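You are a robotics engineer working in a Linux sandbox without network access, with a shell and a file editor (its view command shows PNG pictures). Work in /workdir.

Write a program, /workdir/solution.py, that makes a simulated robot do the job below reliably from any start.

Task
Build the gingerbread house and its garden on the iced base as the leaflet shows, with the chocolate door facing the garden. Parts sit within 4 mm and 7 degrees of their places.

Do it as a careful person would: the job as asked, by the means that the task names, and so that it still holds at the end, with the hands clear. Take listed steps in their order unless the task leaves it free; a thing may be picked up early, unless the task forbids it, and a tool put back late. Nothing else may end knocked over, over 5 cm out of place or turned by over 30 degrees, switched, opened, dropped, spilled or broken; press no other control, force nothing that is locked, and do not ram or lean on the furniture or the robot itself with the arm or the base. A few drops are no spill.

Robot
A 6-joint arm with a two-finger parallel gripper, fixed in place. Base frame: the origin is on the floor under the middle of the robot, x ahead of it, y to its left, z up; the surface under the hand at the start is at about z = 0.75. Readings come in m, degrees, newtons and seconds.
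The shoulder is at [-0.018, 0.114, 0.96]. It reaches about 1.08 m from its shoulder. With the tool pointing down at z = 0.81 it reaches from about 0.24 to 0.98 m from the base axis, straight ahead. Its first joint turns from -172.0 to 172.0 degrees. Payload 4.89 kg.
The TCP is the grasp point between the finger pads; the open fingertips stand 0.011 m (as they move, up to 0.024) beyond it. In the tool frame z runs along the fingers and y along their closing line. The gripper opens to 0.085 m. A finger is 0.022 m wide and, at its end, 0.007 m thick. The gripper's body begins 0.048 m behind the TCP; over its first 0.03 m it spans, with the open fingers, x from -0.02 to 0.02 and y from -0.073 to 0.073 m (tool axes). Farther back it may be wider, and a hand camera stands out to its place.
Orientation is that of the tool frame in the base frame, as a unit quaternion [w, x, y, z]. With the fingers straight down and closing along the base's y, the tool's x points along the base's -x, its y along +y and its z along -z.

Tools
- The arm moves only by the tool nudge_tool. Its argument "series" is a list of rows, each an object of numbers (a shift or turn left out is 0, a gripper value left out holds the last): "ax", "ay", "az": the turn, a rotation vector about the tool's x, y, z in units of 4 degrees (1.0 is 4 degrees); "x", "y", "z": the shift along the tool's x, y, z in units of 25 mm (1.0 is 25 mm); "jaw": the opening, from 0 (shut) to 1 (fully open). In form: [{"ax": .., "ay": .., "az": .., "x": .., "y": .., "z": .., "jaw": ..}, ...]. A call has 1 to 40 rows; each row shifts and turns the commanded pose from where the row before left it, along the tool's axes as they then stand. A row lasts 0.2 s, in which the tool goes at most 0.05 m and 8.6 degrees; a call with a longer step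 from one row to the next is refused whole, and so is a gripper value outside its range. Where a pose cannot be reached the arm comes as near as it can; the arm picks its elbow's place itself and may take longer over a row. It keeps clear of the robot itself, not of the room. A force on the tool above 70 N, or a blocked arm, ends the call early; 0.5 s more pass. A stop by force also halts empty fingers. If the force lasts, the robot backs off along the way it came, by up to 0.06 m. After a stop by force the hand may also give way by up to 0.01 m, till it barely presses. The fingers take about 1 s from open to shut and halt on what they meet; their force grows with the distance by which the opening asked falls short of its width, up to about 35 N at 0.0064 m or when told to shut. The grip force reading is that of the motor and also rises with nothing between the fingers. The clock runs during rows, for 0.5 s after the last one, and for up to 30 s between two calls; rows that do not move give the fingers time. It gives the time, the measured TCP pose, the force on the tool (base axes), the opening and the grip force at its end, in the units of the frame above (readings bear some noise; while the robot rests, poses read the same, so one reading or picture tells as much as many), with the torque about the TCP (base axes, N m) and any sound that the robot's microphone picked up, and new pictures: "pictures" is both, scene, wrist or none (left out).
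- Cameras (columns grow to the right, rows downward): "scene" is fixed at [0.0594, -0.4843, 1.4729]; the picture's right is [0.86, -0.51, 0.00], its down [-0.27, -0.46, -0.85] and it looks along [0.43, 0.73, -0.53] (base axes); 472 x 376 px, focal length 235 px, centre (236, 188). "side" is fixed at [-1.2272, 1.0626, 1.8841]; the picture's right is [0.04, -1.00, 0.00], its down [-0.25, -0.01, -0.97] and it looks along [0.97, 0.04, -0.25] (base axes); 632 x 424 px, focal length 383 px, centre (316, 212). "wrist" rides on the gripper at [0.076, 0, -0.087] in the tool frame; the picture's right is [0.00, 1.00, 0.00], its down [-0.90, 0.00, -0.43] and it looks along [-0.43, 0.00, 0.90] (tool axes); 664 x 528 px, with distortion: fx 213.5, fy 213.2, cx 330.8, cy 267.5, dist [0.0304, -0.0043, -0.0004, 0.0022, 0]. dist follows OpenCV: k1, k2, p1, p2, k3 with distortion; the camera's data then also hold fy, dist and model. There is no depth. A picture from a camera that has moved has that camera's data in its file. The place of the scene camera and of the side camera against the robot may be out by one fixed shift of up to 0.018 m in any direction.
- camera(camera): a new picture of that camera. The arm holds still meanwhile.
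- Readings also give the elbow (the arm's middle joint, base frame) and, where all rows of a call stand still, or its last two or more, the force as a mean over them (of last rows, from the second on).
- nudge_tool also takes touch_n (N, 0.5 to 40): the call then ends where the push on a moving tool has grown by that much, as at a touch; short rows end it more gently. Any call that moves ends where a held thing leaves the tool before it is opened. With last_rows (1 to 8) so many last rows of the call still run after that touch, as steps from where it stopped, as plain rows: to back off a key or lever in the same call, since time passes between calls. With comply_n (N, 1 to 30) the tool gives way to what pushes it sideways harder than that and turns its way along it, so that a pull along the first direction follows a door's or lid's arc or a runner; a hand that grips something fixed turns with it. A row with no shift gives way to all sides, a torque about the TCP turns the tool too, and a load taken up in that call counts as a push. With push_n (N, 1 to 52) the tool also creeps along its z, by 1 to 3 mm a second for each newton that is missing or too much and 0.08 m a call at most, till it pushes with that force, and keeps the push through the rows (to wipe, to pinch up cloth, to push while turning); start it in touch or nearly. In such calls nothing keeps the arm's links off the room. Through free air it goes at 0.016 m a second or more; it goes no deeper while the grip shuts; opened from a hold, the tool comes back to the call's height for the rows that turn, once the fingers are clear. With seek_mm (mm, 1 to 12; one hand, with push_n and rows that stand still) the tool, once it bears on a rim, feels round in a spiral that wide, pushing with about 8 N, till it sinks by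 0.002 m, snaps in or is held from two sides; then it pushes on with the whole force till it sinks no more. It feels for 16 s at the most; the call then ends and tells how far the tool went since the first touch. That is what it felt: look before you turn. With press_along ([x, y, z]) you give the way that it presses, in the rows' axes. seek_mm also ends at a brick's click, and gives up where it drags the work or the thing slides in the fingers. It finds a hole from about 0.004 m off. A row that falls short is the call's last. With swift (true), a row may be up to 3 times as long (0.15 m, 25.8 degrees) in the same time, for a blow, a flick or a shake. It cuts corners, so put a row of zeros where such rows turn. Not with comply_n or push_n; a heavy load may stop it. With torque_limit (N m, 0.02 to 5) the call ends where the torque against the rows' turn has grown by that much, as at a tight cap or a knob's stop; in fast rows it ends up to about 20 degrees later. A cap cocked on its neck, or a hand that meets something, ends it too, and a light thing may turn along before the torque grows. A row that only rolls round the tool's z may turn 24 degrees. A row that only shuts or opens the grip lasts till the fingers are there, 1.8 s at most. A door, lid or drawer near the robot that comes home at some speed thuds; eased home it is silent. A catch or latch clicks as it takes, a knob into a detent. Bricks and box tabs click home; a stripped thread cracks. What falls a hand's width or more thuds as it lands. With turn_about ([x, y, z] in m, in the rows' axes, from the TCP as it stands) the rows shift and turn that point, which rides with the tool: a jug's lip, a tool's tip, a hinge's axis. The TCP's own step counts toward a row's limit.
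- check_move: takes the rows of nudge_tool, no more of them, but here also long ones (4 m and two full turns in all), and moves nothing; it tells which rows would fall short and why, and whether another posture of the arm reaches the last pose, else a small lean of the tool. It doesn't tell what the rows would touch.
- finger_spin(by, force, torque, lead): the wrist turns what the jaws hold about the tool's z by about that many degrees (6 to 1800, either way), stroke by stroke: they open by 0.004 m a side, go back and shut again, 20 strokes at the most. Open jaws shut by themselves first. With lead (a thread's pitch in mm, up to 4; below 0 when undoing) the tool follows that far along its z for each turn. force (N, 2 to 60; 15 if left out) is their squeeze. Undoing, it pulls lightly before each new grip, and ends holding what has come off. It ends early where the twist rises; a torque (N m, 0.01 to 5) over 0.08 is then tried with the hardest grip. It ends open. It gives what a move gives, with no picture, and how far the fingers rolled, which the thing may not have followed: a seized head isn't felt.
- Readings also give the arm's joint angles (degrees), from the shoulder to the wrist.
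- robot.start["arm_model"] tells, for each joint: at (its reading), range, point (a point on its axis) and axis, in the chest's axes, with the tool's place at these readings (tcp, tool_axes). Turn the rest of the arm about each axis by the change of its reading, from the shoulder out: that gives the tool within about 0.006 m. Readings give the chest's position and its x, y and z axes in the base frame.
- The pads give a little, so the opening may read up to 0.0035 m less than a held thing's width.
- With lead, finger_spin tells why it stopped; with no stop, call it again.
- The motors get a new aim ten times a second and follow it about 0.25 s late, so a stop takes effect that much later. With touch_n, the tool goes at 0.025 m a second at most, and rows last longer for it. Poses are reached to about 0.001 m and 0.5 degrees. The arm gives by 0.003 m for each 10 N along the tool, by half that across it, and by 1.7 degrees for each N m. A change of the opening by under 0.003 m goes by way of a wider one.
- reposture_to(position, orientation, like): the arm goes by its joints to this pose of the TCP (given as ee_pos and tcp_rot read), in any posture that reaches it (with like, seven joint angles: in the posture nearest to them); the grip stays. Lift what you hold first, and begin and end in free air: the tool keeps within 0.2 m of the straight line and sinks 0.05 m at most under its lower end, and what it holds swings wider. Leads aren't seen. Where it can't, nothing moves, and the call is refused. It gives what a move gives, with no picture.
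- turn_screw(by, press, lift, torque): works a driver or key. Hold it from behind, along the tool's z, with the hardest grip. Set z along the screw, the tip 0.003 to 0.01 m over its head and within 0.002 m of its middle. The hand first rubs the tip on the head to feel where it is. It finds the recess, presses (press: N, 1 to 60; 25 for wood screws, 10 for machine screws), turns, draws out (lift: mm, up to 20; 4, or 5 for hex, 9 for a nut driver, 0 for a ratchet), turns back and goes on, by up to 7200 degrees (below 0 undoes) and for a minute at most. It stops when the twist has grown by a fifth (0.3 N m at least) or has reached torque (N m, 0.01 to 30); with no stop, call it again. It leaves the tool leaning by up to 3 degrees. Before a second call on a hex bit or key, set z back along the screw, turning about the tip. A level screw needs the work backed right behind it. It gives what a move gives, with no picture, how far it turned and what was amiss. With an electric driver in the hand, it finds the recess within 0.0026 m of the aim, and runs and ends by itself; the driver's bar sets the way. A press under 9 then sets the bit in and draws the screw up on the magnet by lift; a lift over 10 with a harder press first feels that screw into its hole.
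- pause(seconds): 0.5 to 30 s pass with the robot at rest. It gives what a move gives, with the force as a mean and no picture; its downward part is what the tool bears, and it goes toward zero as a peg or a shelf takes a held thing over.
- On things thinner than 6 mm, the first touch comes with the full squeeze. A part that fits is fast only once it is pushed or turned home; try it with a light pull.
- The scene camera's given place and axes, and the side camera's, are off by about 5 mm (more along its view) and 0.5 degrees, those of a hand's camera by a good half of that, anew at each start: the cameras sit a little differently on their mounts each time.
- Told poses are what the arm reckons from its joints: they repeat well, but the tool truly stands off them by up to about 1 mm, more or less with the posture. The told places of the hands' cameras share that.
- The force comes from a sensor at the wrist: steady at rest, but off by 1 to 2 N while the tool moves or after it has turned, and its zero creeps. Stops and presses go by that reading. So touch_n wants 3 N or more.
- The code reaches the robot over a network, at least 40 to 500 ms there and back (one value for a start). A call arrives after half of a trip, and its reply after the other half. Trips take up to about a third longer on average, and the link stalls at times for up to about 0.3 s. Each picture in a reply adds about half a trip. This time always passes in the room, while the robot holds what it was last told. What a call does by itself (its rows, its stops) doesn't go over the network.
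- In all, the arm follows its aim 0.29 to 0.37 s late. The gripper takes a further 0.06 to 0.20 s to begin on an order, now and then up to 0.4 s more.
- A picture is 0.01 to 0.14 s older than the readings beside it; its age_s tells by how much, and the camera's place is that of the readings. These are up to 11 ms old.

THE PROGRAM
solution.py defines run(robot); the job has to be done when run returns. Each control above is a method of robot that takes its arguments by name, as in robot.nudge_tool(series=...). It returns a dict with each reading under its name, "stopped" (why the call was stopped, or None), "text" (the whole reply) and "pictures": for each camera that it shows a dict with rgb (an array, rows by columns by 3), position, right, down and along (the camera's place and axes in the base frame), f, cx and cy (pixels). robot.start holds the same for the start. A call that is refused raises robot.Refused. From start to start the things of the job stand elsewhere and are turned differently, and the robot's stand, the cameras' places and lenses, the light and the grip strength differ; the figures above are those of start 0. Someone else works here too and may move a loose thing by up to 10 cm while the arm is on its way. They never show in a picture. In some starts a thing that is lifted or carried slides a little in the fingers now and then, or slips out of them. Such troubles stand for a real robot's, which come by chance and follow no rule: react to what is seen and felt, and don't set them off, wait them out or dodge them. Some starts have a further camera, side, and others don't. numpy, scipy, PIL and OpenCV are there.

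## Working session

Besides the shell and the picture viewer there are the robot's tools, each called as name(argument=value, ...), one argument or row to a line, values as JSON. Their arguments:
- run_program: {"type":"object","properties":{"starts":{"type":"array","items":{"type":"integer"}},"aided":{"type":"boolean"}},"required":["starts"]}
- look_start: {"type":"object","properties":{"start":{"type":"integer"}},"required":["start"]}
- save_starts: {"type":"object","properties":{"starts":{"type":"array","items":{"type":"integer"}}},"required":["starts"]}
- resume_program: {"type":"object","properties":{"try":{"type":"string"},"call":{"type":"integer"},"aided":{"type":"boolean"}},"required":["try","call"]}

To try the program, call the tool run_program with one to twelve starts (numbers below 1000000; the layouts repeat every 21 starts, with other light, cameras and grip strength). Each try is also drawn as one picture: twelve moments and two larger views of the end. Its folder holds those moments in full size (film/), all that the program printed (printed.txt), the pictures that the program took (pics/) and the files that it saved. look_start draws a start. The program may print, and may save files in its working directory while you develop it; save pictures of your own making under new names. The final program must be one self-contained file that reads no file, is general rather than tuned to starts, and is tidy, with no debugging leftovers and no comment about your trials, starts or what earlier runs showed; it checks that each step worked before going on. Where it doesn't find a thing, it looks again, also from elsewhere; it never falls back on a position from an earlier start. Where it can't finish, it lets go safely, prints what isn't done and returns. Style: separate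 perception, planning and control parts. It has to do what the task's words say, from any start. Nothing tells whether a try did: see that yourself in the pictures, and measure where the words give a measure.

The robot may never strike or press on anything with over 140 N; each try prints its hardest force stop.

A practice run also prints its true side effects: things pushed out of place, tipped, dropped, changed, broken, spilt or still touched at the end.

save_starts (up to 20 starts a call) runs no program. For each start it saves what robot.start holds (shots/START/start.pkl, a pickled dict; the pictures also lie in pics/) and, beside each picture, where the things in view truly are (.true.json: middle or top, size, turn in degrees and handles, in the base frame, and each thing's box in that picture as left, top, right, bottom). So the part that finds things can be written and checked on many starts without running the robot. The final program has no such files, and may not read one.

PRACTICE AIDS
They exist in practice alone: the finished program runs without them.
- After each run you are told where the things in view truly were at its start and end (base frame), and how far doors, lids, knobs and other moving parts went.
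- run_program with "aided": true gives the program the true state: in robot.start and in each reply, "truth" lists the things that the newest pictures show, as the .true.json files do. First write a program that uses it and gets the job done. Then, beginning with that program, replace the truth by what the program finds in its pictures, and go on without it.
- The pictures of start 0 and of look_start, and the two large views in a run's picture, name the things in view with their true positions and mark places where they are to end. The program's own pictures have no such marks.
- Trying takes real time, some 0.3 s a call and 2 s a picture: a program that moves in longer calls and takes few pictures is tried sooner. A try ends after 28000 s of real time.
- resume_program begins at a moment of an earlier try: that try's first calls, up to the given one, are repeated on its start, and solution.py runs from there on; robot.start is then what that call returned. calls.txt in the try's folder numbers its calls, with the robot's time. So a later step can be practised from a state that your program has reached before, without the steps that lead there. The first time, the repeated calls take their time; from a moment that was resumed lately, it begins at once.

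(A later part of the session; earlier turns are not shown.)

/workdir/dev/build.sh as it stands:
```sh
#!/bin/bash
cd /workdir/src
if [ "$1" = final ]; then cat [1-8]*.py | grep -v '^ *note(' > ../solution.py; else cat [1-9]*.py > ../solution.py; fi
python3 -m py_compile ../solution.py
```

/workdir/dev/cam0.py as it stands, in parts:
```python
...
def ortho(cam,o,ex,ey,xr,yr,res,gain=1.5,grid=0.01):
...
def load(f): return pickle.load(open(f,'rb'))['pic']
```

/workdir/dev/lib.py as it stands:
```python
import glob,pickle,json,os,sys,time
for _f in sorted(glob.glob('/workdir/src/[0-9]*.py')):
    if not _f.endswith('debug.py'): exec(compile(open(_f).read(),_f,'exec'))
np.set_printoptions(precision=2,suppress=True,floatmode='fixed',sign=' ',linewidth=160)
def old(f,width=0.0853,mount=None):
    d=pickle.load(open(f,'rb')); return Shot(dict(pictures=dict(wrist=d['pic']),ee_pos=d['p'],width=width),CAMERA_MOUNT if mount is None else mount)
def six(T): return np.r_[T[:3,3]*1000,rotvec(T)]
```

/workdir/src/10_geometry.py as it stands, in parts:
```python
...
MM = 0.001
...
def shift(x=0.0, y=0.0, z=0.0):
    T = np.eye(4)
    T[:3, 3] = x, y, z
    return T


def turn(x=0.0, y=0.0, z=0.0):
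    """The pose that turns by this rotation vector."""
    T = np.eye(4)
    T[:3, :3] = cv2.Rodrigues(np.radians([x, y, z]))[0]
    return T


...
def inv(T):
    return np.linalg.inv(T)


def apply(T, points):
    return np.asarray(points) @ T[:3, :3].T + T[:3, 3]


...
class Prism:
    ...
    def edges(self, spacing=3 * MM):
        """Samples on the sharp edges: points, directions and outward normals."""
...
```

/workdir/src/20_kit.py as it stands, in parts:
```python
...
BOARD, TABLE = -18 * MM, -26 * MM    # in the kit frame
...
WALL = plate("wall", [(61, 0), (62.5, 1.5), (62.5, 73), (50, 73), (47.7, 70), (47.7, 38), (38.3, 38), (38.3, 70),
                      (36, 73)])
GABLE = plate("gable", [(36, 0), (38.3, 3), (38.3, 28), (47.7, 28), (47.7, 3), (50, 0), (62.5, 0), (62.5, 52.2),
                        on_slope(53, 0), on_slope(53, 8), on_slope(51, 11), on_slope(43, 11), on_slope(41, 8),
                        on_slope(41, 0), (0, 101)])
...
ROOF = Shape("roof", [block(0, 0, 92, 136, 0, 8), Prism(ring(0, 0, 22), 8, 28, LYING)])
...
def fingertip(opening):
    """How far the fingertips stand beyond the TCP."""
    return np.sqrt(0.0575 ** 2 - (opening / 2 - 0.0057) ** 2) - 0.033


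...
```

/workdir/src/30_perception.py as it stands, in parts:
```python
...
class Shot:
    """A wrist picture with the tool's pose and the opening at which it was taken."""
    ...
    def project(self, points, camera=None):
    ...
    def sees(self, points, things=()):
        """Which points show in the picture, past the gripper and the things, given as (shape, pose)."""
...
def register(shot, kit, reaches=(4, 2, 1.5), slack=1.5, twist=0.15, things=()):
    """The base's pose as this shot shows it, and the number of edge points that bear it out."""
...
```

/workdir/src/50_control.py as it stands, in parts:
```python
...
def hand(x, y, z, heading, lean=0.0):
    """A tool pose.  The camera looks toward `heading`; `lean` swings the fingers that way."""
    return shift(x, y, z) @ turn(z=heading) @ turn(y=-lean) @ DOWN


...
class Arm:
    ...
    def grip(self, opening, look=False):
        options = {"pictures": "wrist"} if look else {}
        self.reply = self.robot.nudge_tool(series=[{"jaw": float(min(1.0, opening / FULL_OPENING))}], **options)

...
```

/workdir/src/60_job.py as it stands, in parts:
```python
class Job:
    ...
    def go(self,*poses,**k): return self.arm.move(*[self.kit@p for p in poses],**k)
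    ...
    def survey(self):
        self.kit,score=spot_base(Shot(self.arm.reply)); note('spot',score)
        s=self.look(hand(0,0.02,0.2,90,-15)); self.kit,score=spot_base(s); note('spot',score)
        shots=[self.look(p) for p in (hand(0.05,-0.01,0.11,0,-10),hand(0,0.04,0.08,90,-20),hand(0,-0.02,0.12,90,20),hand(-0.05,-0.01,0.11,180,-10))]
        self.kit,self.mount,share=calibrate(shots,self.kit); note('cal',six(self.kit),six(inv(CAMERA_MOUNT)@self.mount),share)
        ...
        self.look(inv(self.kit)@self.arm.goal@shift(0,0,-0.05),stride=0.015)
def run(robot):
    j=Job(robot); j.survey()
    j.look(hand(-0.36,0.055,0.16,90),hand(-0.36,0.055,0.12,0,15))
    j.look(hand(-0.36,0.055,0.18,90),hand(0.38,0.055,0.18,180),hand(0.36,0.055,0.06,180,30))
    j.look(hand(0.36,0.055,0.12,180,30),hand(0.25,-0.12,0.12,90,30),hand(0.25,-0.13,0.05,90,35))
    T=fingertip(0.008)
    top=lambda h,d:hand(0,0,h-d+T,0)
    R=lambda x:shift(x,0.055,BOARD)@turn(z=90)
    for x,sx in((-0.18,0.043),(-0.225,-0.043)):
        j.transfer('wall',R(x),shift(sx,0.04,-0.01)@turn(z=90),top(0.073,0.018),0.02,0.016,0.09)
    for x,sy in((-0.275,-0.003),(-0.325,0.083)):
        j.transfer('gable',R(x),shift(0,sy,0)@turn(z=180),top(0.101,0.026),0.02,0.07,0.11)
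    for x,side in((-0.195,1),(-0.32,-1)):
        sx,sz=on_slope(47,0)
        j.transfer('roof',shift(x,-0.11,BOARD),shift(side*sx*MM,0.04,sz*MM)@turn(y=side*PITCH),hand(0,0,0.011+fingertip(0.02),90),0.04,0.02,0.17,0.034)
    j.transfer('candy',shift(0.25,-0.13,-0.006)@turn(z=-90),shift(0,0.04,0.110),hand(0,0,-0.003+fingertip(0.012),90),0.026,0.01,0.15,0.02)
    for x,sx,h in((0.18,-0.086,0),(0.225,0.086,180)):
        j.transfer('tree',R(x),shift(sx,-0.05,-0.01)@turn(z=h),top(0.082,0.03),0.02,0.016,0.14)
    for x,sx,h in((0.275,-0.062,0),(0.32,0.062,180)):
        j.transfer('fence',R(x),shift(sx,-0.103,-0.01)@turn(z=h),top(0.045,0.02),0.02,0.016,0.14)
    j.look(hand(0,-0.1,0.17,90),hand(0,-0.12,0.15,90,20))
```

```bash
cd /workdir; sed -n '1,200p' runs/007_start0/log.txt | sed 's/[ ]\+/ /g' | cut -c1-200
```

```text
spot 0.8740214109420776
 #1 t3.4 nudge9 [ -0.28 19.37 200.10] h90 F[-1.2, 0.0, 1.3] w0.0853 g0.0 PIC mean force: [-0.61, -0.62, 1.05]
spot 0.9375274181365967
 #2 t8.1 nudge15 [ 50.13 -10.39 109.70] h0 F[0.4, 0.2, -0.7] w0.0853 g0.1 PIC mean force: [0.34, 0.2, -0.61]
 #3 t12.2 nudge15 [ 0.00 39.88 79.50] h90 F[-0.7, -0.6, 1.3] w0.0853 g0.1 PIC mean force: [-0.72, -0.49, 1.45]
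 #4 t14.9 nudge8 [ -0.28 -20.79 120.10] h90 F[-0.2, -0.2, 0.0] w0.0853 g0.1 PIC mean force: [-0.36, -0.41, 0.43]
 #5 t19.1 nudge15 [-50.49 -10.32 109.60] h-180 F[-1.3, -1.1, 2.2] w0.0853 g0.1 PIC mean force: [-1.2, -1.04, 2.23]
cal [569.24 222.45 775.71 0.00 0.00 -45.09] [ 2.34 1.08 6.72 0.14 -0.03 0.12] 0.9971099395290877
 #6 t26.6 nudge28 [-360.35 54.72 119.39] h0 F[0.4, -0.3, 0.0] w0.0853 g0.0 PIC mean force: [0.42, -0.21, 0.0]
 #7 t35.4 nudge38 [ 358.99 55.66 59.39] h-180 F[-1.0, -1.4, 0.3] w0.0853 g0.0 PIC mean force: [-1.35, -0.77, 0.2]
 #8 t40.5 nudge20 [ 249.19 -129.56 50.09] h90 F[-0.1, -0.9, 0.0] w0.0853 g0.0 PIC mean force: [-0.02, -0.94, -0.14]
wall
 #9 t45.0 nudge17 [-180.53 53.53 149.99] h90 F[-0.4, -0.3, 0.8] w0.0204 g0.1 mean force: [-0.68, -0.12, 0.86]
 #10 t46.8 nudge4 [-180.25 53.39 101.49] h90 F[-0.4, -0.6, 1.3] w0.0204 g0.0 PIC mean force: [-0.31, -0.4, 0.98]
 #11 t49.9 nudge7 [-180.46 53.74 61.59] h90 F[0.1, 0.2, -0.3] w0.0204 g0.0 touch_n=5 mean force: [0.07, 0.27, -0.14]
 #12 t51.5 nudge1 [-180.46 53.74 61.59] h90 F[0.2, 0.2, -0.3] w0.0063 g34.2 PIC mean force: [0.12, 0.24, -0.27]
 #13 t54.0 nudge7 [-180.60 53.60 81.39] h90 F[0.1, 0.1, -1.3] w0.0063 g33.4 mean force: [-0.04, 0.22, -1.19]
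 #14 t55.8 nudge4 [-179.76 53.60 139.79] h90 F[0.0, 0.2, -1.3] w0.0063 g34.6 PIC mean force: [-0.37, 0.2, -0.81]
 #15 t59.3 nudge12 [ 43.29 39.11 85.59] h90 F[0.1, -0.2, -0.6] w0.0063 g34.2 PIC mean force: [0.23, 0.11, -0.92]
reg [-0.24 0.08 0.18 -0.05 -0.03 0.00] 388
 #16 t62.0 nudge8 [ 42.94 39.46 68.49] h90 F[0.2, 0.0, 0.2] w0.0063 g33.8 PIC touch_n=5 mean force: [-0.43, -0.07, 1.33] stopped in row 8: the force on the tool changed by as much as was asked; the co
depth [ 0.69 -0.22 1.15 0.07 -0.01 -0.12]
 #17 t64.1 nudge1 [ 42.94 39.46 68.49] h90 F[0.1, 0.2, 0.3] w0.016 g0.0 mean force: [0.2, 0.21, 0.07]
 #18 t66.3 nudge6 [ 42.87 39.10 117.99] h90 F[0.3, 0.1, -0.6] w0.016 g0.1 PIC mean force: [-0.01, 0.01, -0.5]
wall
 #19 t69.4 nudge10 [-225.30 54.94 149.79] h90 F[0.5, -0.1, -0.2] w0.0199 g0.0 mean force: [-0.08, 0.5, -0.28]
 #20 t71.2 nudge4 [-225.08 55.01 101.39] h90 F[0.4, 0.1, -0.2] w0.0199 g0.0 PIC mean force: [0.27, 0.18, -0.43]
 #21 t74.3 nudge7 [-225.30 55.36 61.59] h90 F[0.0, 0.6, -0.1] w0.0199 g0.0 touch_n=5 mean force: [-0.09, 0.41, -0.09]
 #22 t76.1 nudge1 [-225.23 55.43 61.59] h90 F[0.0, 0.1, -0.1] w0.0061 g33.8 PIC mean force: [-0.03, 0.37, -0.08]
 #23 t78.6 nudge7 [-225.01 55.36 81.89] h90 F[0.0, -0.2, -1.3] w0.0061 g33.5 mean force: [-0.06, 0.1, -1.11]
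 #24 t80.3 nudge4 [-225.08 55.29 139.59] h90 F[0.0, 0.1, -1.3] w0.0061 g34.2 PIC mean force: [-0.35, 0.19, -0.96]
 #25 t83.6 nudge11 [-43.54 39.96 85.59] h90 F[0.1, 0.4, -0.7] w0.0061 g33.9 PIC mean force: [0.39, 0.53, -1.04]
reg [-0.06 -0.19 0.23 -0.05 0.02 0.02] 348
 #26 t86.5 nudge8 [-43.26 40.38 68.39] h90 F[-0.4, -0.6, 2.6] w0.0061 g33.6 PIC touch_n=5 mean force: [-0.29, -0.43, 2.0]
depth [-0.52 0.21 1.29 0.13 -0.01 0.01]
 #27 t88.4 nudge1 [-43.05 40.45 67.29] h90 F[-0.1, -0.4, 0.0] w0.016 g0.1 mean force: [-0.21, -0.43, 1.05]
 #28 t90.5 nudge6 [-43.33 40.31 117.59] h90 F[0.0, -0.2, -0.7] w0.016 g0.0 PIC mean force: [-0.3, -0.39, -0.46]
gable
 #29 t93.5 nudge9 [-275.71 55.64 149.89] h90 F[0.2, -0.4, -0.1] w0.0199 g0.0 mean force: [-0.27, 0.04, -0.21]
 #30 t95.1 nudge3 [-275.29 56.06 121.39] h90 F[0.1, -0.4, 0.2] w0.0199 g0.2 PIC mean force: [0.21, -0.22, -0.28]
 #31 t98.2 nudge7 [-275.29 55.64 81.59] h90 F[-0.3, 0.2, -0.5] w0.0199 g0.1 touch_n=5 mean force: [-0.09, 0.3, -0.25]
 #32 t100.0 nudge1 [-275.29 55.64 81.59] h90 F[-0.3, 0.3, -0.3] w0.0061 g33.9 PIC mean force: [-0.19, 0.24, -0.25]
 #33 t102.5 nudge7 [-275.50 55.99 101.69] h90 F[0.0, 0.2, -1.2] w0.0061 g33.7 mean force: [-0.17, 0.09, -1.18]
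 #34 t104.5 nudge5 [-275.50 55.71 189.29] h90 F[-0.1, 0.2, -1.3] w0.0061 g33.0 PIC mean force: [-0.51, 0.05, -0.95]
 #35 t108.6 nudge15 [ -0.20 -2.82 169.19] h180 F[-1.0, -0.2, -0.1] w0.0061 g33.1 PIC mean force: [-0.73, -0.09, -0.08]
reg [ 0.07 -0.21 -0.16 0.01 -0.07 0.00] 468
 #36 t114.9 nudge27 [-0.70 -2.75 99.49] h180 F[-0.1, -0.2, 1.6] w0.0061 g32.8 PIC touch_n=5 mean force: [-1.01, 0.32, 5.67] stopped in row 27: the force on the tool changed by as much as was asked; th
depth [-0.66 -0.48 -0.18 0.09 -0.11 0.30]
 #37 t116.4 nudge1 [-0.77 -2.83 99.49] h180 F[0.3, 0.1, 0.1] w0.016 g0.0 mean force: [0.11, -0.09, 0.03]
 #38 t118.6 nudge6 [ -0.77 -2.83 148.79] h180 F[0.3, -0.5, -0.7] w0.016 g0.1 PIC mean force: [0.12, -0.36, -0.46]
gable
 #39 t122.9 nudge15 [-324.93 54.57 149.69] h90 F[0.8, 0.0, -1.0] w0.0199 g0.1 mean force: [0.74, 0.42, -0.86]
 #40 t124.5 nudge3 [-324.86 55.20 121.39] h90 F[0.9, 0.3, -0.5] w0.0199 g0.1 PIC mean force: [1.15, 0.46, -0.92]
 #41 t127.6 nudge7 [-324.78 54.71 81.99] h90 F[-0.1, 0.2, 0.1] w0.0199 g0.0 touch_n=5 mean force: [0.18, 0.2, -0.03]
 #42 t129.2 nudge1 [-324.78 54.71 81.99] h90 F[0.2, 0.0, -0.2] w0.0057 g33.9 PIC mean force: [0.05, 0.05, -0.01]
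 #43 t131.7 nudge7 [-325.07 54.71 101.09] h90 F[0.1, 0.0, -1.2] w0.0057 g33.4 mean force: [0.33, 0.07, -1.15]
 #44 t133.7 nudge5 [-324.93 54.85 189.09] h90 F[0.1, -0.2, -1.2] w0.0057 g33.1 PIC mean force: [-0.08, -0.28, -0.84]
 #45 t137.8 nudge15 [ 0.58 82.52 169.39] h180 F[-0.7, -0.1, 0.4] w0.0057 g33.2 PIC mean force: [-0.45, -0.46, 0.16]
reg [-0.16 -0.05 0.19 0.01 -0.08 -0.01] 406
 #46 t143.9 nudge26 [ 0.44 82.81 99.79] h180 F[-0.1, 0.2, 0.7] w0.0057 g32.9 PIC touch_n=5 stopped in row 25: the force on the tool changed by as much as was asked; the commanded pose now lies on the 
depth [ 0.73 0.12 -0.11 -0.27 -0.10 0.08]
 #47 t145.4 nudge1 [ 0.44 82.81 99.79] h180 F[0.0, -0.1, 0.1] w0.016 g0.1 mean force: [-0.02, -0.03, 0.16]
 #48 t147.6 nudge6 [ 0.58 82.67 149.89] h180 F[0.2, -0.1, -0.5] w0.016 g0.0 PIC mean force: [0.04, -0.11, -0.38]
roof
 #49 t152.1 nudge15 [-194.48 -110.33 150.39] h90 F[1.4, 0.2, -1.3] w0.0399 g0.1 mean force: [0.55, 0.18, -1.28]
 #50 t154.1 nudge5 [-194.84 -110.40 57.49] h90 F[0.6, 0.4, -1.0] w0.0399 g0.0 PIC mean force: [1.1, 0.59, -1.39]
 #51 t157.2 nudge6 [-194.63 -110.05 17.69] h90 F[0.2, -0.4, 0.0] w0.0399 g0.0 touch_n=5 mean force: [0.05, -0.12, 0.16]
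 #52 t159.0 nudge1 [-194.55 -110.12 17.99] h90 F[-0.3, 0.0, 0.8] w0.0189 g34.6 PIC mean force: [-0.22, -0.15, 0.58]
 #53 t161.5 nudge7 [-194.55 -110.12 37.39] h90 F[0.1, -0.2, -1.2] w0.0176 g34.8 mean force: [0.03, -0.27, -1.25]
 #54 t163.9 nudge7 [-194.55 -110.40 175.79] h90 F[-0.1, 0.1, -1.2] w0.0176 g34.4 PIC mean force: [-0.41, -0.26, -0.87]
 #55 t168.0 nudge15 [ 71.01 39.72 115.99] h90 F[0.3, -0.5, -3.3] w0.0176 g34.5 PIC mean force: [0.62, -0.49, -3.64]
reg [ 0.13 0.20 -0.18 0.00 -0.03 -0.01] 297
 #56 t170.4 nudge10 [ 64.43 39.35 108.09] h90 F[0.5, 0.2, 1.2] w0.0176 g34.9 PIC touch_n=5 stopped in row 7: the force on the tool changed by as much as was asked; the commanded pose now lies on the r
depth [ 0.83 0.74 -9.98 -0.05 0.01 -0.14]
 #57 t172.1 nudge1 [ 64.64 39.28 108.19] h90 F[0.0, 0.1, 0.1] w0.0344 g0.0 mean force: [0.07, 0.17, 0.34]
 #58 t174.2 nudge6 [ 95.83 39.54 147.19] h90 F[-0.3, 0.6, -0.6] w0.0344 g0.1 PIC mean force: [-0.3, 0.2, -0.08]
roof
 #59 t178.4 nudge15 [-319.64 -109.54 149.39] h90 F[-0.2, 0.3, 2.0] w0.0403 g0.1 mean force: [-0.75, 0.37, 1.89]
 #60 t180.3 nudge5 [-319.57 -109.61 56.69] h90 F[0.0, 0.4, 2.4] w0.0403 g0.1 PIC mean force: [0.23, 0.67, 2.07]
 #61 t183.4 nudge6 [-319.57 -108.91 16.59] h90 F[0.0, 0.4, 0.1] w0.0403 g0.1 touch_n=5 mean force: [-0.15, 0.3, -0.02]
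 #62 t185.2 nudge1 [-319.57 -108.91 16.79] h90 F[0.1, 0.4, 0.8] w0.0176 g34.5 PIC mean force: [-0.09, 0.29, 0.46]
 #63 t187.7 nudge7 [-319.78 -109.40 36.69] h90 F[0.3, 0.3, -1.4] w0.0151 g35.5 mean force: [0.02, 0.31, -1.37]
 #64 t190.1 nudge7 [-319.57 -109.47 174.99] h90 F[-0.2, 0.4, -1.4] w0.0147 g34.4 PIC mean force: [-0.43, 0.04, -0.83]
 #65 t194.0 nudge14 [-71.12 40.34 115.59] h90 F[-0.2, 0.6, 1.7] w0.0147 g34.9 PIC mean force: [-0.06, 0.67, 1.24]
reg [-0.43 -0.03 0.62 0.06 -0.02 -0.03] 310
 #66 t196.3 nudge10 [-64.90 40.91 108.39] h90 F[0.2, -0.5, 0.9] w0.0147 g35.1 PIC touch_n=5 stopped in row 6: the force on the tool changed by as much as was asked; the commanded pose now lies on the 
depth [-1.02 -0.36 -9.66 -0.01 0.11 0.05]
 #67 t198.1 nudge1 [-65.18 40.91 108.19] h90 F[-0.4, 0.4, -0.4] w0.0344 g0.1 mean force: [-0.3, 0.37, -0.16]
 #68 t200.2 nudge6 [-95.73 40.44 147.29] h90 F[0.3, -0.2, -0.5] w0.0344 g0.0 PIC mean force: [0.03, -0.03, -0.62]
candy
 #69 t204.7 nudge17 [ 249.54 -130.06 149.89] h0 F[1.1, 0.6, -3.8] w0.0265 g0.0 mean force: [1.01, 0.31, -3.53]
 #70 t206.7 nudge5 [ 249.54 -130.20 55.29] h0 F[1.2, 0.5, -3.4] w0.0265 g0.1 PIC mean force: [1.54, 0.28, -3.79]
 #71 t209.8 nudge7 [ 249.89 -129.85 14.89] h0 F[0.4, 0.0, -0.2] w0.0265 g0.0 touch_n=5 mean force: [0.36, 0.01, -0.22]
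 #72 t211.4 nudge1 [ 249.89 -129.85 14.89] h0 F[0.3, -0.1, 0.0] w0.012 g34.2 PIC mean force: [0.39, 0.1, -0.14]
 #73 t213.9 nudge7 [ 250.32 -130.69 35.09] h0 F[0.1, -0.1, -0.7] w0.012 g35.2 mean force: [0.15, -0.16, -0.79]
 #74 t216.2 nudge7 [ 249.68 -130.20 161.19] h0 F[0.3, 0.1, -0.4] w0.012 g34.8 PIC mean force: [-0.18, -0.03, -0.4]
 #75 t220.3 nudge15 [ -1.05 39.81 140.89] h90 F[-0.6, -0.7, 1.1] w0.012 g35.0 PIC mean force: [-0.43, -0.66, 0.83]
reg [-0.14 -0.12 -0.30 0.04 -0.00 -0.01] 387
 #76 t222.9 nudge7 [ -0.83 39.60 128.69] h90 F[0.0, 0.3, 0.2] w0.012 g34.3 PIC touch_n=5 mean force: [0.09, 0.18, 0.08]
depth [ 0.20 0.70 2.53 0.15 -0.03 -0.13]
 #77 t224.7 nudge1 [ -0.83 39.60 128.79] h90 F[-0.1, 0.3, 0.2] w0.0195 g0.0 mean force: [-0.09, 0.3, 0.27]
 #78 t226.8 nudge6 [ -0.76 39.53 178.69] h90 F[-0.1, 0.4, -0.3] w0.0195 g0.1 PIC mean force: [-0.18, 0.26, -0.25]
tree
 #79 t229.5 nudge8 [ 179.74 55.16 149.79] h90 F[-0.2, 0.0, -0.3] w0.0195 g0.0 mean force: [0.19, -0.02, -0.11]
 #80 t231.3 nudge4 [ 179.81 55.09 97.79] h90 F[0.1, 0.1, 0.0] w0.0195 g0.3 PIC mean force: [0.43, 0.2, -0.26]
 #81 t234.4 nudge6 [ 179.81 55.38 58.39] h90 F[-0.1, -0.3, 0.0] w0.0195 g0.1 touch_n=5 mean force: [-0.12, -0.06, 0.08]
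 #82 t235.9 nudge1 [ 179.74 55.30 58.19] h90 F[-0.2, -0.1, 0.1] w0.0088 g34.9 PIC mean force: [-0.08, -0.25, 0.01] heard: crash
 #83 t238.5 nudge7 [ 179.45 55.16 77.99] h90 F[-0.1, 0.0, -0.8] w0.0088 g35.1 mean force: [0.05, 0.0, -0.77]
 #84 t240.7 nudge6 [ 179.24 54.95 185.69] h90 F[-0.3, -0.1, -0.7] w0.0088 g35.2 PIC mean force: [-0.5, -0.24, -0.41]
 #85 t245.6 nudge19 [-86.89 -49.99 81.89] h0 F[0.9, 0.4, -1.1] w0.0088 g34.8 PIC mean force: [1.25, 0.44, -1.62]
reg [ 0.10 -0.42 0.14 0.06 0.00 0.00] 181
 #86 t248.4 nudge8 [-86.39 -50.76 63.79] h0 F[0.2, 0.2, -0.2] w0.0088 g34.8 PIC touch_n=5 mean force: [0.23, -0.03, -0.35]
depth [ 0.50 -0.27 2.78 0.06 -0.00 -0.06]
 #87 t249.9 nudge1 [-86.46 -50.69 63.79] h0 F[0.1, 0.0, -0.2] w0.0155 g0.0 mean force: [0.27, 0.03, -0.14]
 #88 t252.1 nudge6 [-86.60 -51.12 113.99] h0 F[0.0, 0.3, -0.7] w0.0155 g0.0 PIC mean force: [-0.19, 0.09, -0.67]
tree
 #89 t256.2 nudge15 [ 224.07 54.60 149.09] h90 F[-1.2, -0.5, 0.7] w0.0195 g0.0 mean force: [-0.74, -0.43, 0.86]
 #90 t258.0 nudge4 [ 224.00 55.09 97.79] h90 F[-1.0, -0.6, 0.7] w0.0195 g0.1 PIC mean force: [-0.8, -0.45, 0.68]
 #91 t261.2 nudge6 [ 224.14 54.95 57.99] h90 F[-0.1, 0.3, 0.5] w0.0195 g0.0 touch_n=5 mean force: [0.05, 0.21, 0.15]
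 #92 t262.7 nudge1 [ 224.14 54.95 58.09] h90 F[0.0, 0.1, 0.4] w0.0111 g34.7 PIC mean force: [-0.07, 0.29, 0.26] heard: crash
 #93 t265.3 nudge7 [ 224.00 54.95 78.29] h90 F[0.4, 0.2, -0.5] w0.0111 g35.1 mean force: [0.25, 0.13, -0.48]
 #94 t267.4 nudge6 [ 224.21 54.74 186.39] h90 F[0.0, 0.2, -0.6] w0.0111 g34.5 PIC mean force: [-0.28, 0.12, -0.24]
 #95 t272.4 nudge19 [ 85.43 -49.64 82.09] h-180 F[-0.6, -0.4, 0.8] w0.0111 g34.7 PIC mean force: [-0.26, -0.38, 0.51]
reg [-0.49 0.43 -0.03 0.06 -0.08 -0.07] 208
 #96 t275.1 nudge8 [ 85.15 -49.64 64.29] h-180 F[-0.4, -0.3, 0.0] w0.0111 g34.5 PIC touch_n=5 mean force: [-0.11, -0.2, 0.08]
depth [-0.21 -0.11 2.21 0.04 -0.12 -0.13]
 #97 t276.6 nudge1 [ 85.15 -49.64 64.39] h-180 F[-0.2, 0.0, 0.3] w0.0155 g0.1 mean force: [-0.18, -0.16, 0.18]
 #98 t278.8 nudge6 [ 84.73 -49.92 114.09] h-180 F[-0.5, -0.2, -0.6] w0.0155 g0.0 PIC mean force: [-0.46, -0.11, -0.48]
fence
 #99 t282.9 nudge15 [ 274.35 54.47 149.39] h90 F[0.1, 0.0, -1.3] w0.0195 g0.0 mean force: [0.5, 0.31, -0.96]
 #100 t284.7 nudge4 [ 274.28 54.54 70.79] h90 F[0.6, 0.1, -1.0] w0.0195 g0.0 PIC mean force: [0.79, 0.18, -1.41]
 #101 t287.8 nudge7 [ 274.06 54.75 31.19] h90 F[0.1, 0.1, 0.3] w0.0195 g0.1 touch_n=5 mean force: [0.1, 0.08, 0.36]
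 #102 t289.4 nudge1 [ 274.06 54.75 31.19] h90 F[-0.2, 0.0, 0.3] w0.0147 g34.7 PIC mean force: [-0.03, -0.08, 0.24] heard: crash
 #103 t291.9 nudge7 [ 274.21 54.75 51.19] h90 F[-0.1, 0.4, -0.6] w0.0145 g34.5 mean force: [0.0, 0.34, -0.46]
 #104 t294.0 nudge6 [ 273.71 54.68 158.89] h90 F[-0.1, -0.1, -0.3] w0.0145 g34.4 PIC mean force: [-0.28, 0.12, -0.13]
 #105 t299.0 nudge19 [ -62.41 -103.33 55.29] h0 F[0.7, 1.0, -0.9] w0.0145 g35.0 PIC mean force: [1.13, 0.93, -1.37]
reg [ 0.36 0.01 -0.00 -0.00 -0.04 0.03] 162
 #106 t301.9 nudge9 [ -61.77 -103.26 36.79] h0 F[0.0, -0.2, 0.0] w0.0145 g35.1 PIC touch_n=5 mean force: [-0.07, -0.36, -0.07]
depth [ 0.16 -0.24 2.64 -0.11 0.08 -0.14]
 #107 t303.9 nudge1 [ -61.77 -103.26 36.79] h0 F[-0.2, -0.5, 0.1] w0.016 g0.1 mean force: [-0.11, -0.32, 0.06]
 #108 t306.0 nudge6 [ -61.98 -103.76 86.39] h0 F[0.0, -0.3, -0.8] w0.016 g0.1 PIC mean force: [-0.23, -0.41, -0.65]
fence
 #109 t310.4 nudge16 [ 319.46 54.40 149.69] h90 F[-0.9, -0.7, 1.0] w0.0199 g0.1 mean force: [-0.68, -0.7, 1.12]
 #110 t312.1 nudge4 [ 319.25 54.61 71.49] h90 F[-1.0, -0.8, 0.8] w0.0199 g0.0 PIC mean force: [-0.81, -0.65, 0.62]
 #111 t315.2 nudge7 [ 319.39 54.47 31.59] h90 F[0.0, 0.1, -0.2] w0.0199 g0.1 touch_n=5 mean force: [0.12, 0.05, -0.18]
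 #112 t317.0 nudge1 [ 319.39 54.47 31.59] h90 F[0.1, 0.0, -0.2] w0.008 g34.9 PIC mean force: [0.17, 0.12, -0.26] heard: crash
 #113 t319.5 nudge7 [ 319.11 54.75 50.79] h90 F[0.2, 0.0, -1.0] w0.008 g34.3 mean force: [0.35, -0.17, -0.86]
 #114 t321.7 nudge6 [ 319.11 54.75 158.99] h90 F[0.3, 0.2, -0.7] w0.008 g34.6 PIC mean force: [-0.02, 0.14, -0.34]
 #115 t326.4 nudge18 [ 61.76 -103.84 54.69] h-180 F[-0.4, -0.6, 0.8] w0.008 g34.5 PIC mean force: [0.08, -0.49, 0.53]
reg [ 0.54 0.19 0.74 0.02 0.03 0.07] 125
 #116 t328.6 nudge8 [ 62.33 -103.42 46.49] h-180 F[0.6, 0.1, -1.7] w0.008 g34.7 PIC touch_n=5 stopped in row 5: the force on the tool changed by as much as was asked; the commanded pose now lies on th
depth [-0.37 0.67 -6.34 0.18 0.19 0.01]
 #117 t330.3 nudge1 [ 61.90 -103.56 47.09] h-180 F[-0.5, -0.2, -0.9] w0.0164 g0.2 mean force: [-0.48, -0.2, -0.76]
 #118 t332.5 nudge6 [ 62.04 -103.56 97.19] h-180 F[-0.2, 0.1, -0.9] w0.0164 g0.1 PIC mean force: [-0.46, 0.06, -0.66]
 #119 t337.2 nudge18 [ -0.51 -120.56 150.79] h90 F[0.8, 0.5, -1.5] w0.0164 g0.1 PIC mean force: [0.9, 0.32, -1.62]
real time 374.53638195991516 cpu 6.113885572
```

```bash
cd /workdir/dev; cat >> lib.py <<'E'
def rundir(k): return glob.glob('/workdir/runs/%03d_*'%k)[0] if isinstance(k,int) else k
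class Run:
    def __init__(s,k):
        s.dir=rundir(k); s.calls={c['n']:c for c in pickle.load(open(s.dir+'/calls.pkl','rb'))}
        s.files=sorted(glob.glob(s.dir+'/pics/*_wrist.png')); s.pics=[n for n,c in s.calls.items() if 'wrist' in c['pictures']]
        s.map=dict(zip(s.pics[::-1],s.files[::-1]))
    def reply(s,n):
        c=dict(s.calls[n]); rgb=cv2.imread(s.map[n])[:,:,::-1]
        assert int(rgb.astype(np.int64).sum())==c['pictures']['wrist']['sum']
        c['pictures']={'wrist':dict(c['pictures']['wrist'],rgb=rgb)}; return c
    @property
    def last(s): return s.calls[max(s.calls)]
    @property
    def kit(s): return s.last['kit']
    def shot(s,n): return Shot(s.reply(n),s.last['mount'])
def bgr(shot,gain=1.3): return np.ascontiguousarray(np.clip(shot.rgb[:,:,::-1]*gain,0,255).astype(np.uint8))
def sheet(ims,cols=3,out='/tmp/a.png',scale=1,labels=None):
    ims=[cv2.resize(i,None,fx=scale,fy=scale,interpolation=cv2.INTER_CUBIC if scale>=1 else cv2.INTER_AREA) for i in ims]
    h=max(i.shape[0] for i in ims); w=max(i.shape[1] for i in ims); W=np.zeros((-(-len(ims)//cols)*h,cols*w,3),np.uint8)
    for k,i in enumerate(ims):
        if labels: cv2.putText(i,str(labels[k]),(4,16),0,0.55,(0,255,255),2)
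        W[k//cols*h:k//cols*h+i.shape[0],k%cols*w:k%cols*w+i.shape[1]]=i
    cv2.imwrite(out,W)
def show(k,ns,cols=4,scale=0.75,box=(0,0,664,440),out='/tmp/a.png'):
    r=Run(k); sheet([bgr(r.shot(n))[box[1]:box[3],box[0]:box[2]] for n in ns],cols,out,scale,ns)
E
python3 - <<'E'
from lib import *
r=Run(7)
for n in (52,53,55,56): print(n,[l for l in r.calls[n]['text'].split('\n') if l.startswith(('stop','heard'))],r.calls[n]['stopped'])
show(7,[6,7,8,12,15,18,35,48,50,52,55,56,58,65,76,82])
E
```

```text
52 [] None
53 [] None
55 [] None
56 ["stopped in row 7: the force on the tool changed by as much as was asked; the commanded pose now lies on the row's line, as far along as the tool got"] stopped in row 7: the force on the tool changed by as much as was asked; the commanded pose now lies on the row's line, as far along as the tool got
```

View /tmp/a.png

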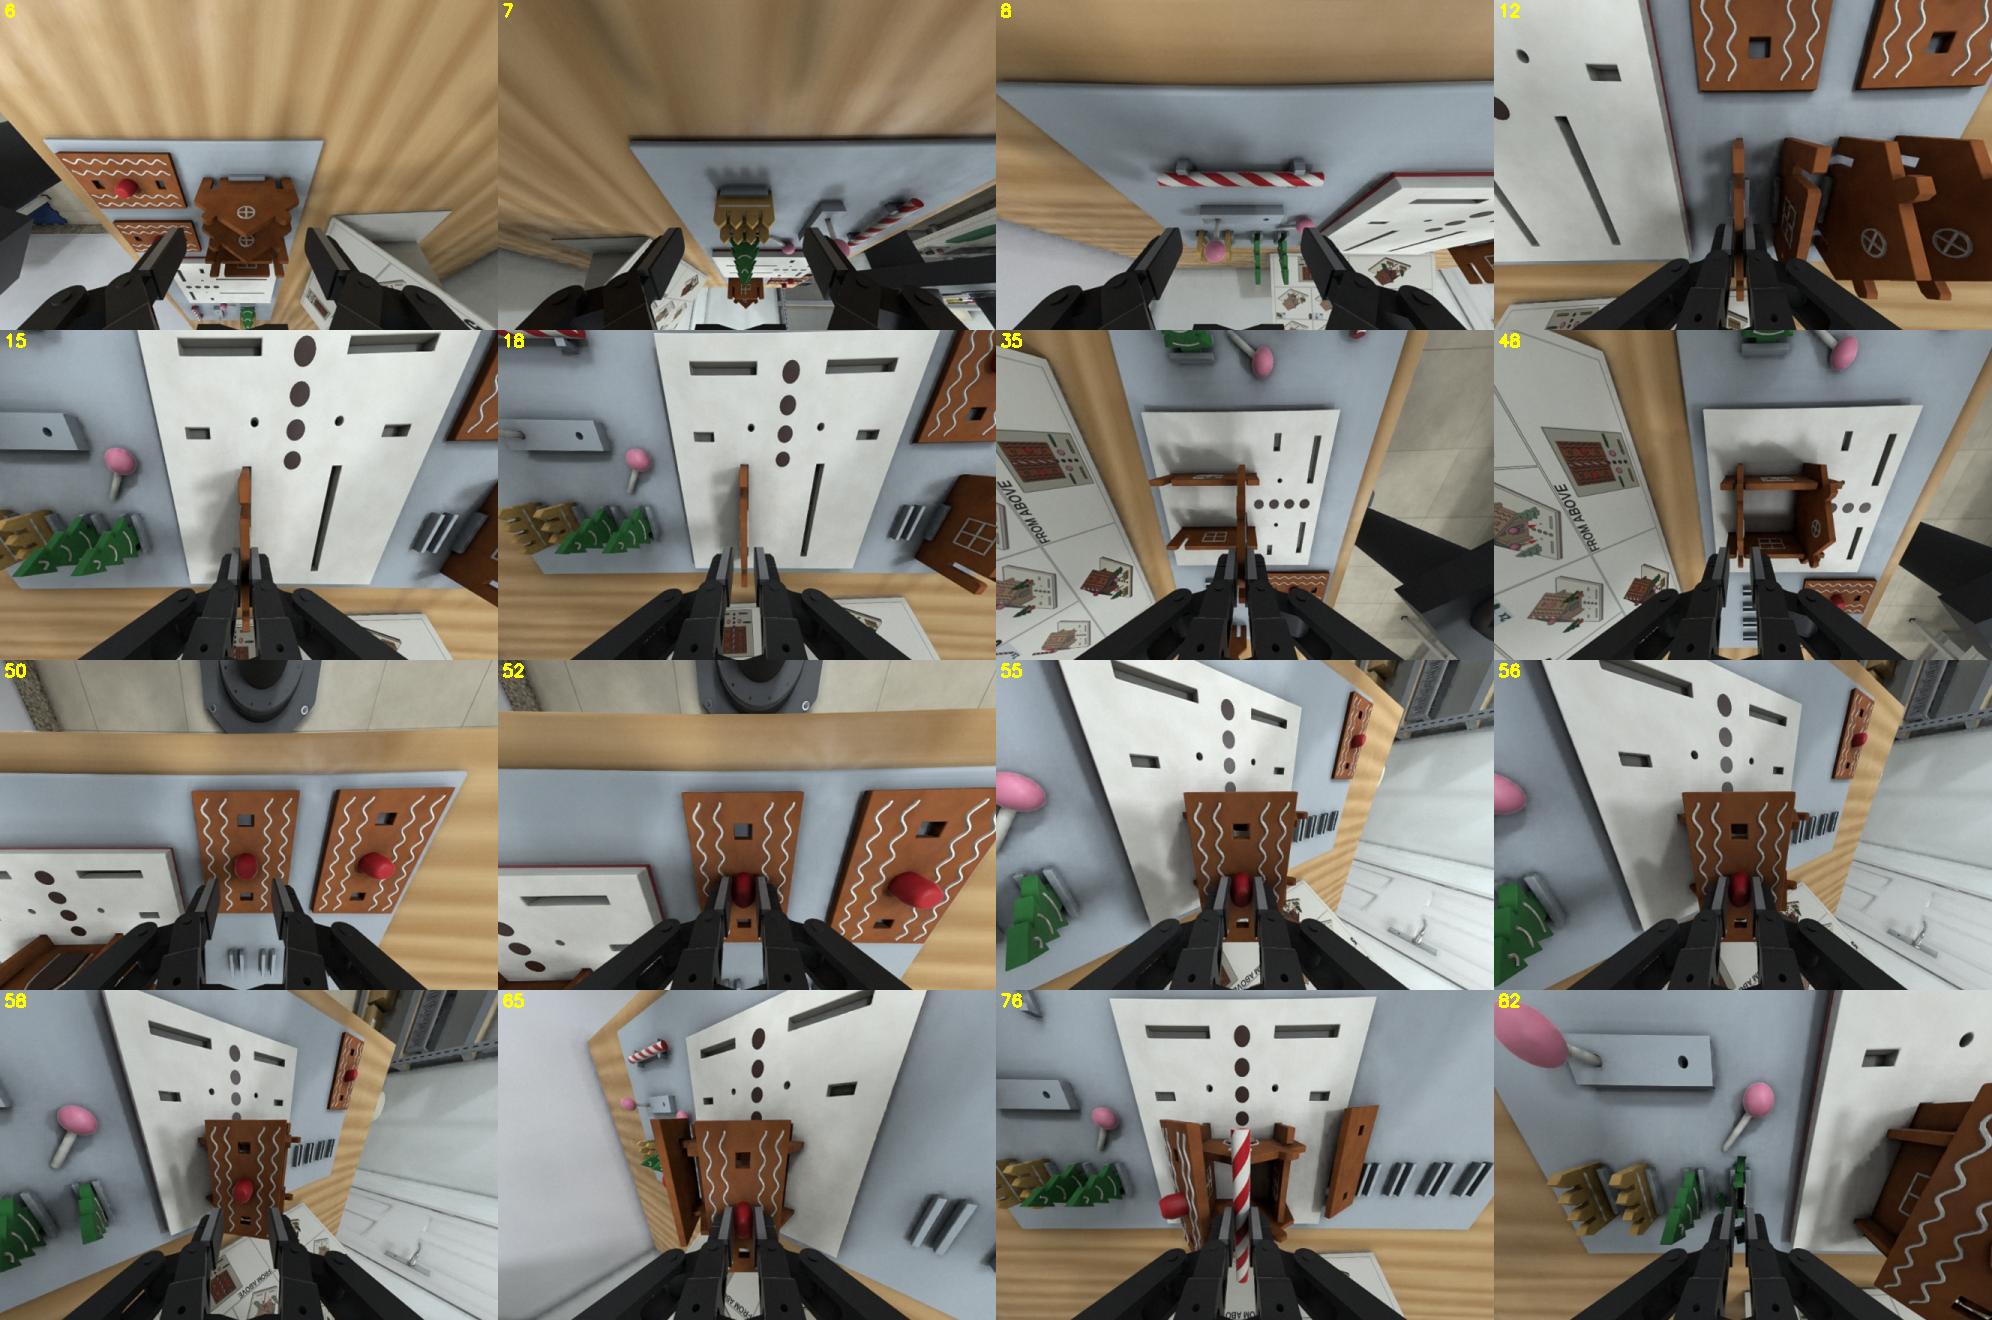

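```bash
cd /workdir/dev; cat >> lib.py <<'E'
def overlay(shot,things,box=None,scale=3,others=(),gain=1.5):
    box=box or (0,0,664,528); im=cv2.resize(bgr(shot,gain)[box[1]:box[3],box[0]:box[2]],None,fx=scale,fy=scale,interpolation=cv2.INTER_CUBIC)
    for shape,at in things:
        for pr in shape.prisms:
            P,_,N=pr.edges(0.001); seen=shot.sees(apply(at,P+N*0.0003),list(things)+list(others))
            for u in (shot.project(apply(at,P[seen]))-box[:2]+0.5)*scale-0.5: cv2.circle(im,tuple(np.round(u).astype(int)),1,(255,255,0),-1)
    return im
def rect(shot,at,xr,zr,res=0.00017,gain=1.8,y=0):
    import cam0
    class C:
        pic={'rgb':shot.rgb.astype(np.uint8)}; proj=staticmethod(shot.project)
    return cam0.ortho(C,apply(at,[0,y,0]),at[:3,0],at[:3,2],xr,zr,res,gain)
E
python3 - <<'E'
from lib import *
r=Run(7); K=r.kit
house=lambda K:[(WALL,K@shift(s*.043,.04,-.01)@turn(z=90)) for s in(-1,1)]+[(GABLE,K@shift(0,y,0)) for y in(-.003,.083)]
ims=[]
s=r.shot(50); ims.append(overlay(s,[(ROOF,K@shift(x,-.11,BOARD)) for x in(-.195,-.32)],(240,150,640,400),2.3))
s=r.shot(76); k=register(s,K)[0]; ims.append(overlay(s,house(k),(200,130,600,380),2.3))
s=r.shot(48); k=register(s,K)[0]; ims.append(overlay(s,house(k),(200,130,600,380),2.3))
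s=r.shot(55); k=register(s,K)[0]; ims.append(overlay(s,[(ROOF,s.tool@inv(hand(0,0,0.011+fingertip(0.02),90)))]+house(k),(140,130,540,380),2.3))
sheet(ims,2)
E
```

```text
(no output)
```

View /tmp/a.png

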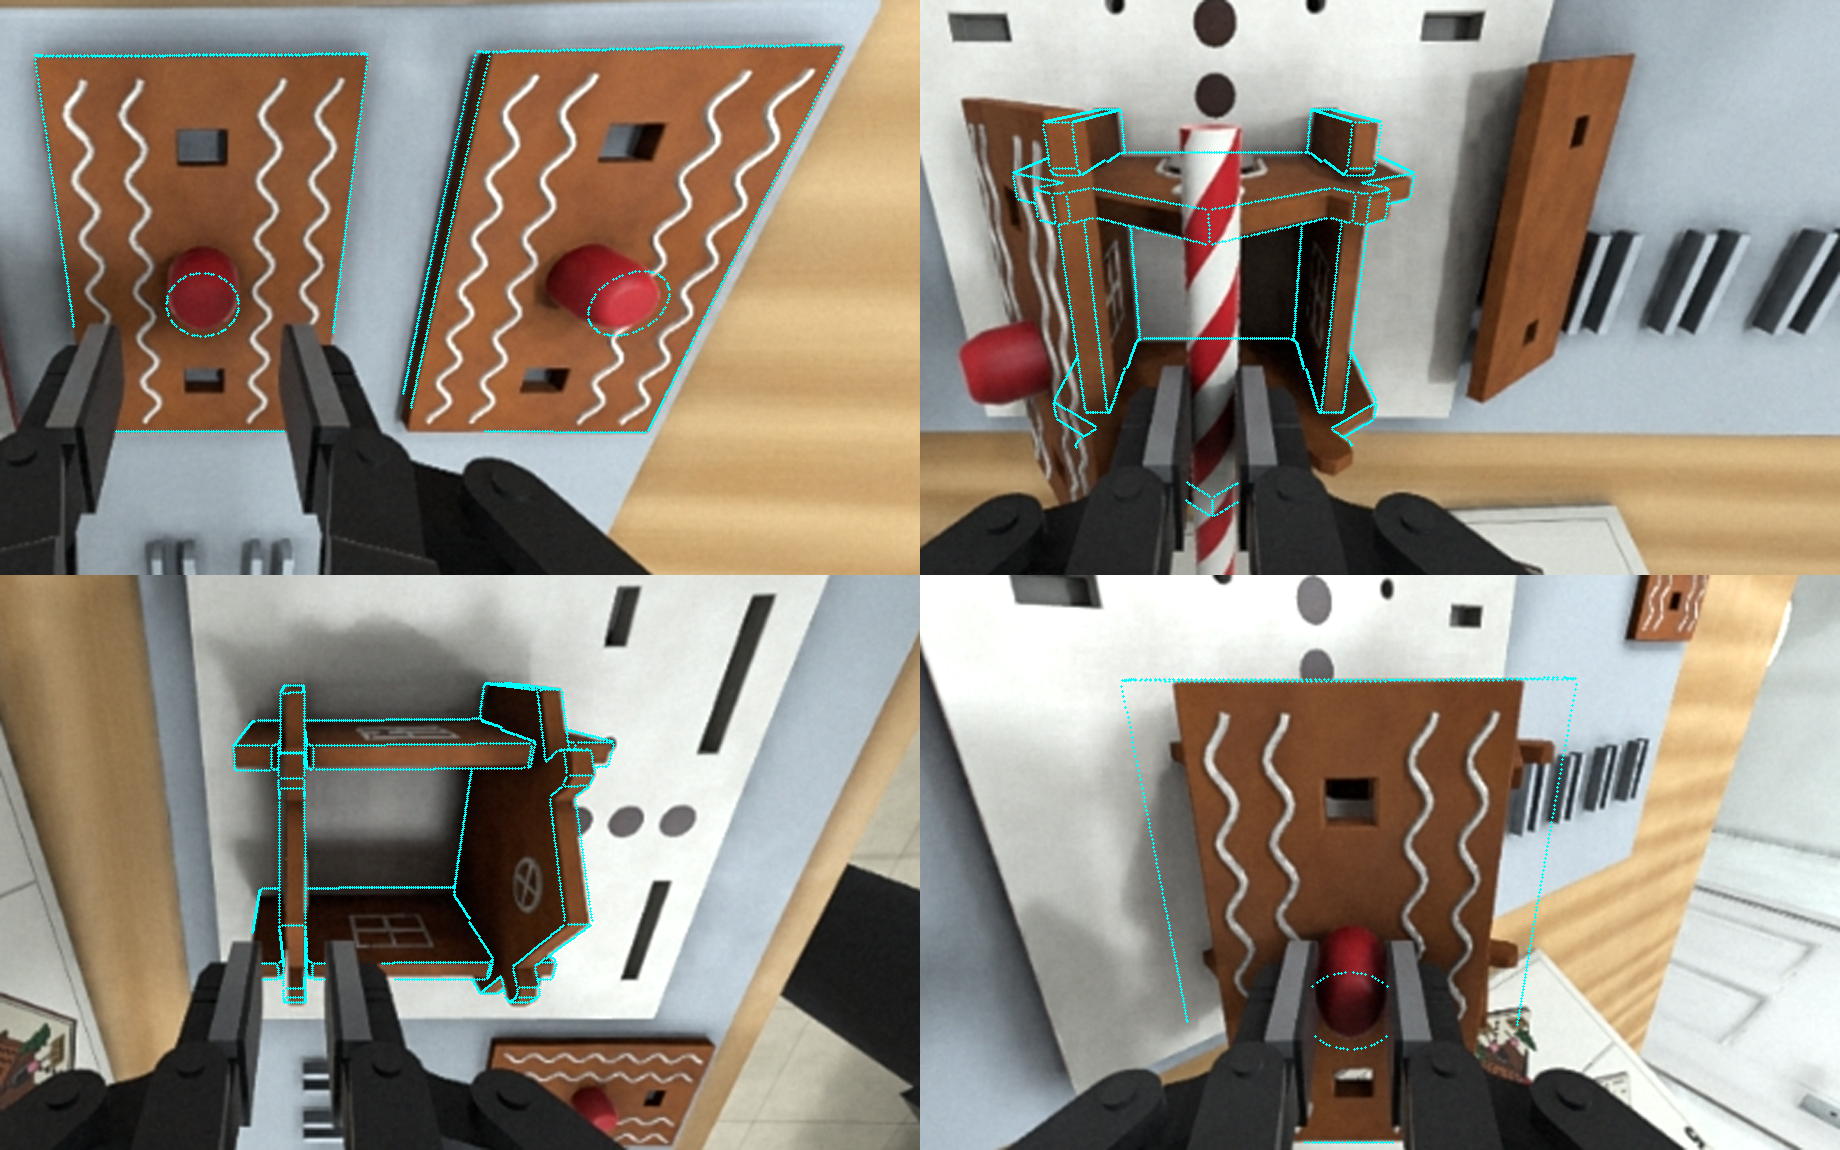

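```bash
cd /workdir/src; python3 - <<'E'
s=open('60_job.py').read()
s=s[:s.index('def run(robot)')]+'''def run(robot):
    j=Job(robot); j.survey()
    T=fingertip(0.008); top=lambda h,d:hand(0,0,h-d+T,0); R=lambda x:shift(x,0.055,BOARD)@turn(z=90)
    def test(name,g,w,shorts,hold=0):
        up=lambda T,z:shift(0,0,z-T[2,3])@T
        j.go(up(inv(j.kit)@j.arm.goal,0.14),up(g,0.14),opening=w+0.012); j.go(g,stride=0.02)
        for d in shorts:
            j.arm.grip(max(0,w-d*MM)); a=j.arm.reply; b=robot.pause(seconds=hold) if hold else a
            j.arm.grip(w+0.007,look=name in('roof','pop'))
            print(name,d,a['width'],a['gripper_force'],b['width'],b['gripper_force'],'crash' in a['text'],'crash' in b['text'])
            if 'crash' in a['text']: break
    test('tree',R(0.18)@top(0.082,0.03),0.008,(0.5,1,1.5,2,2.5,3,3.5,4,4.5,5,6))
    test('fence',R(0.275)@top(0.045,0.02),0.008,(1,2,2.5,3,3.5,4,4.5,5,6))
    test('pop',hand(0.28,-0.05,0.034+0.016,90),0.024,(0.5,1,1.5,2,2.5,3,4,5,6),4)
    test('roof',shift(-0.195,-0.11,BOARD)@hand(0,0,0.011+fingertip(0.02),90),0.022,(0,1,1.5,2,2.5,3,3.5,4,5,6),4)
    j.go(hand(-0.195,-0.11,0.14,90))
'''
open('60_job.py','w').write(s)
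E
../dev/build.sh
```

```text
(no output)
```

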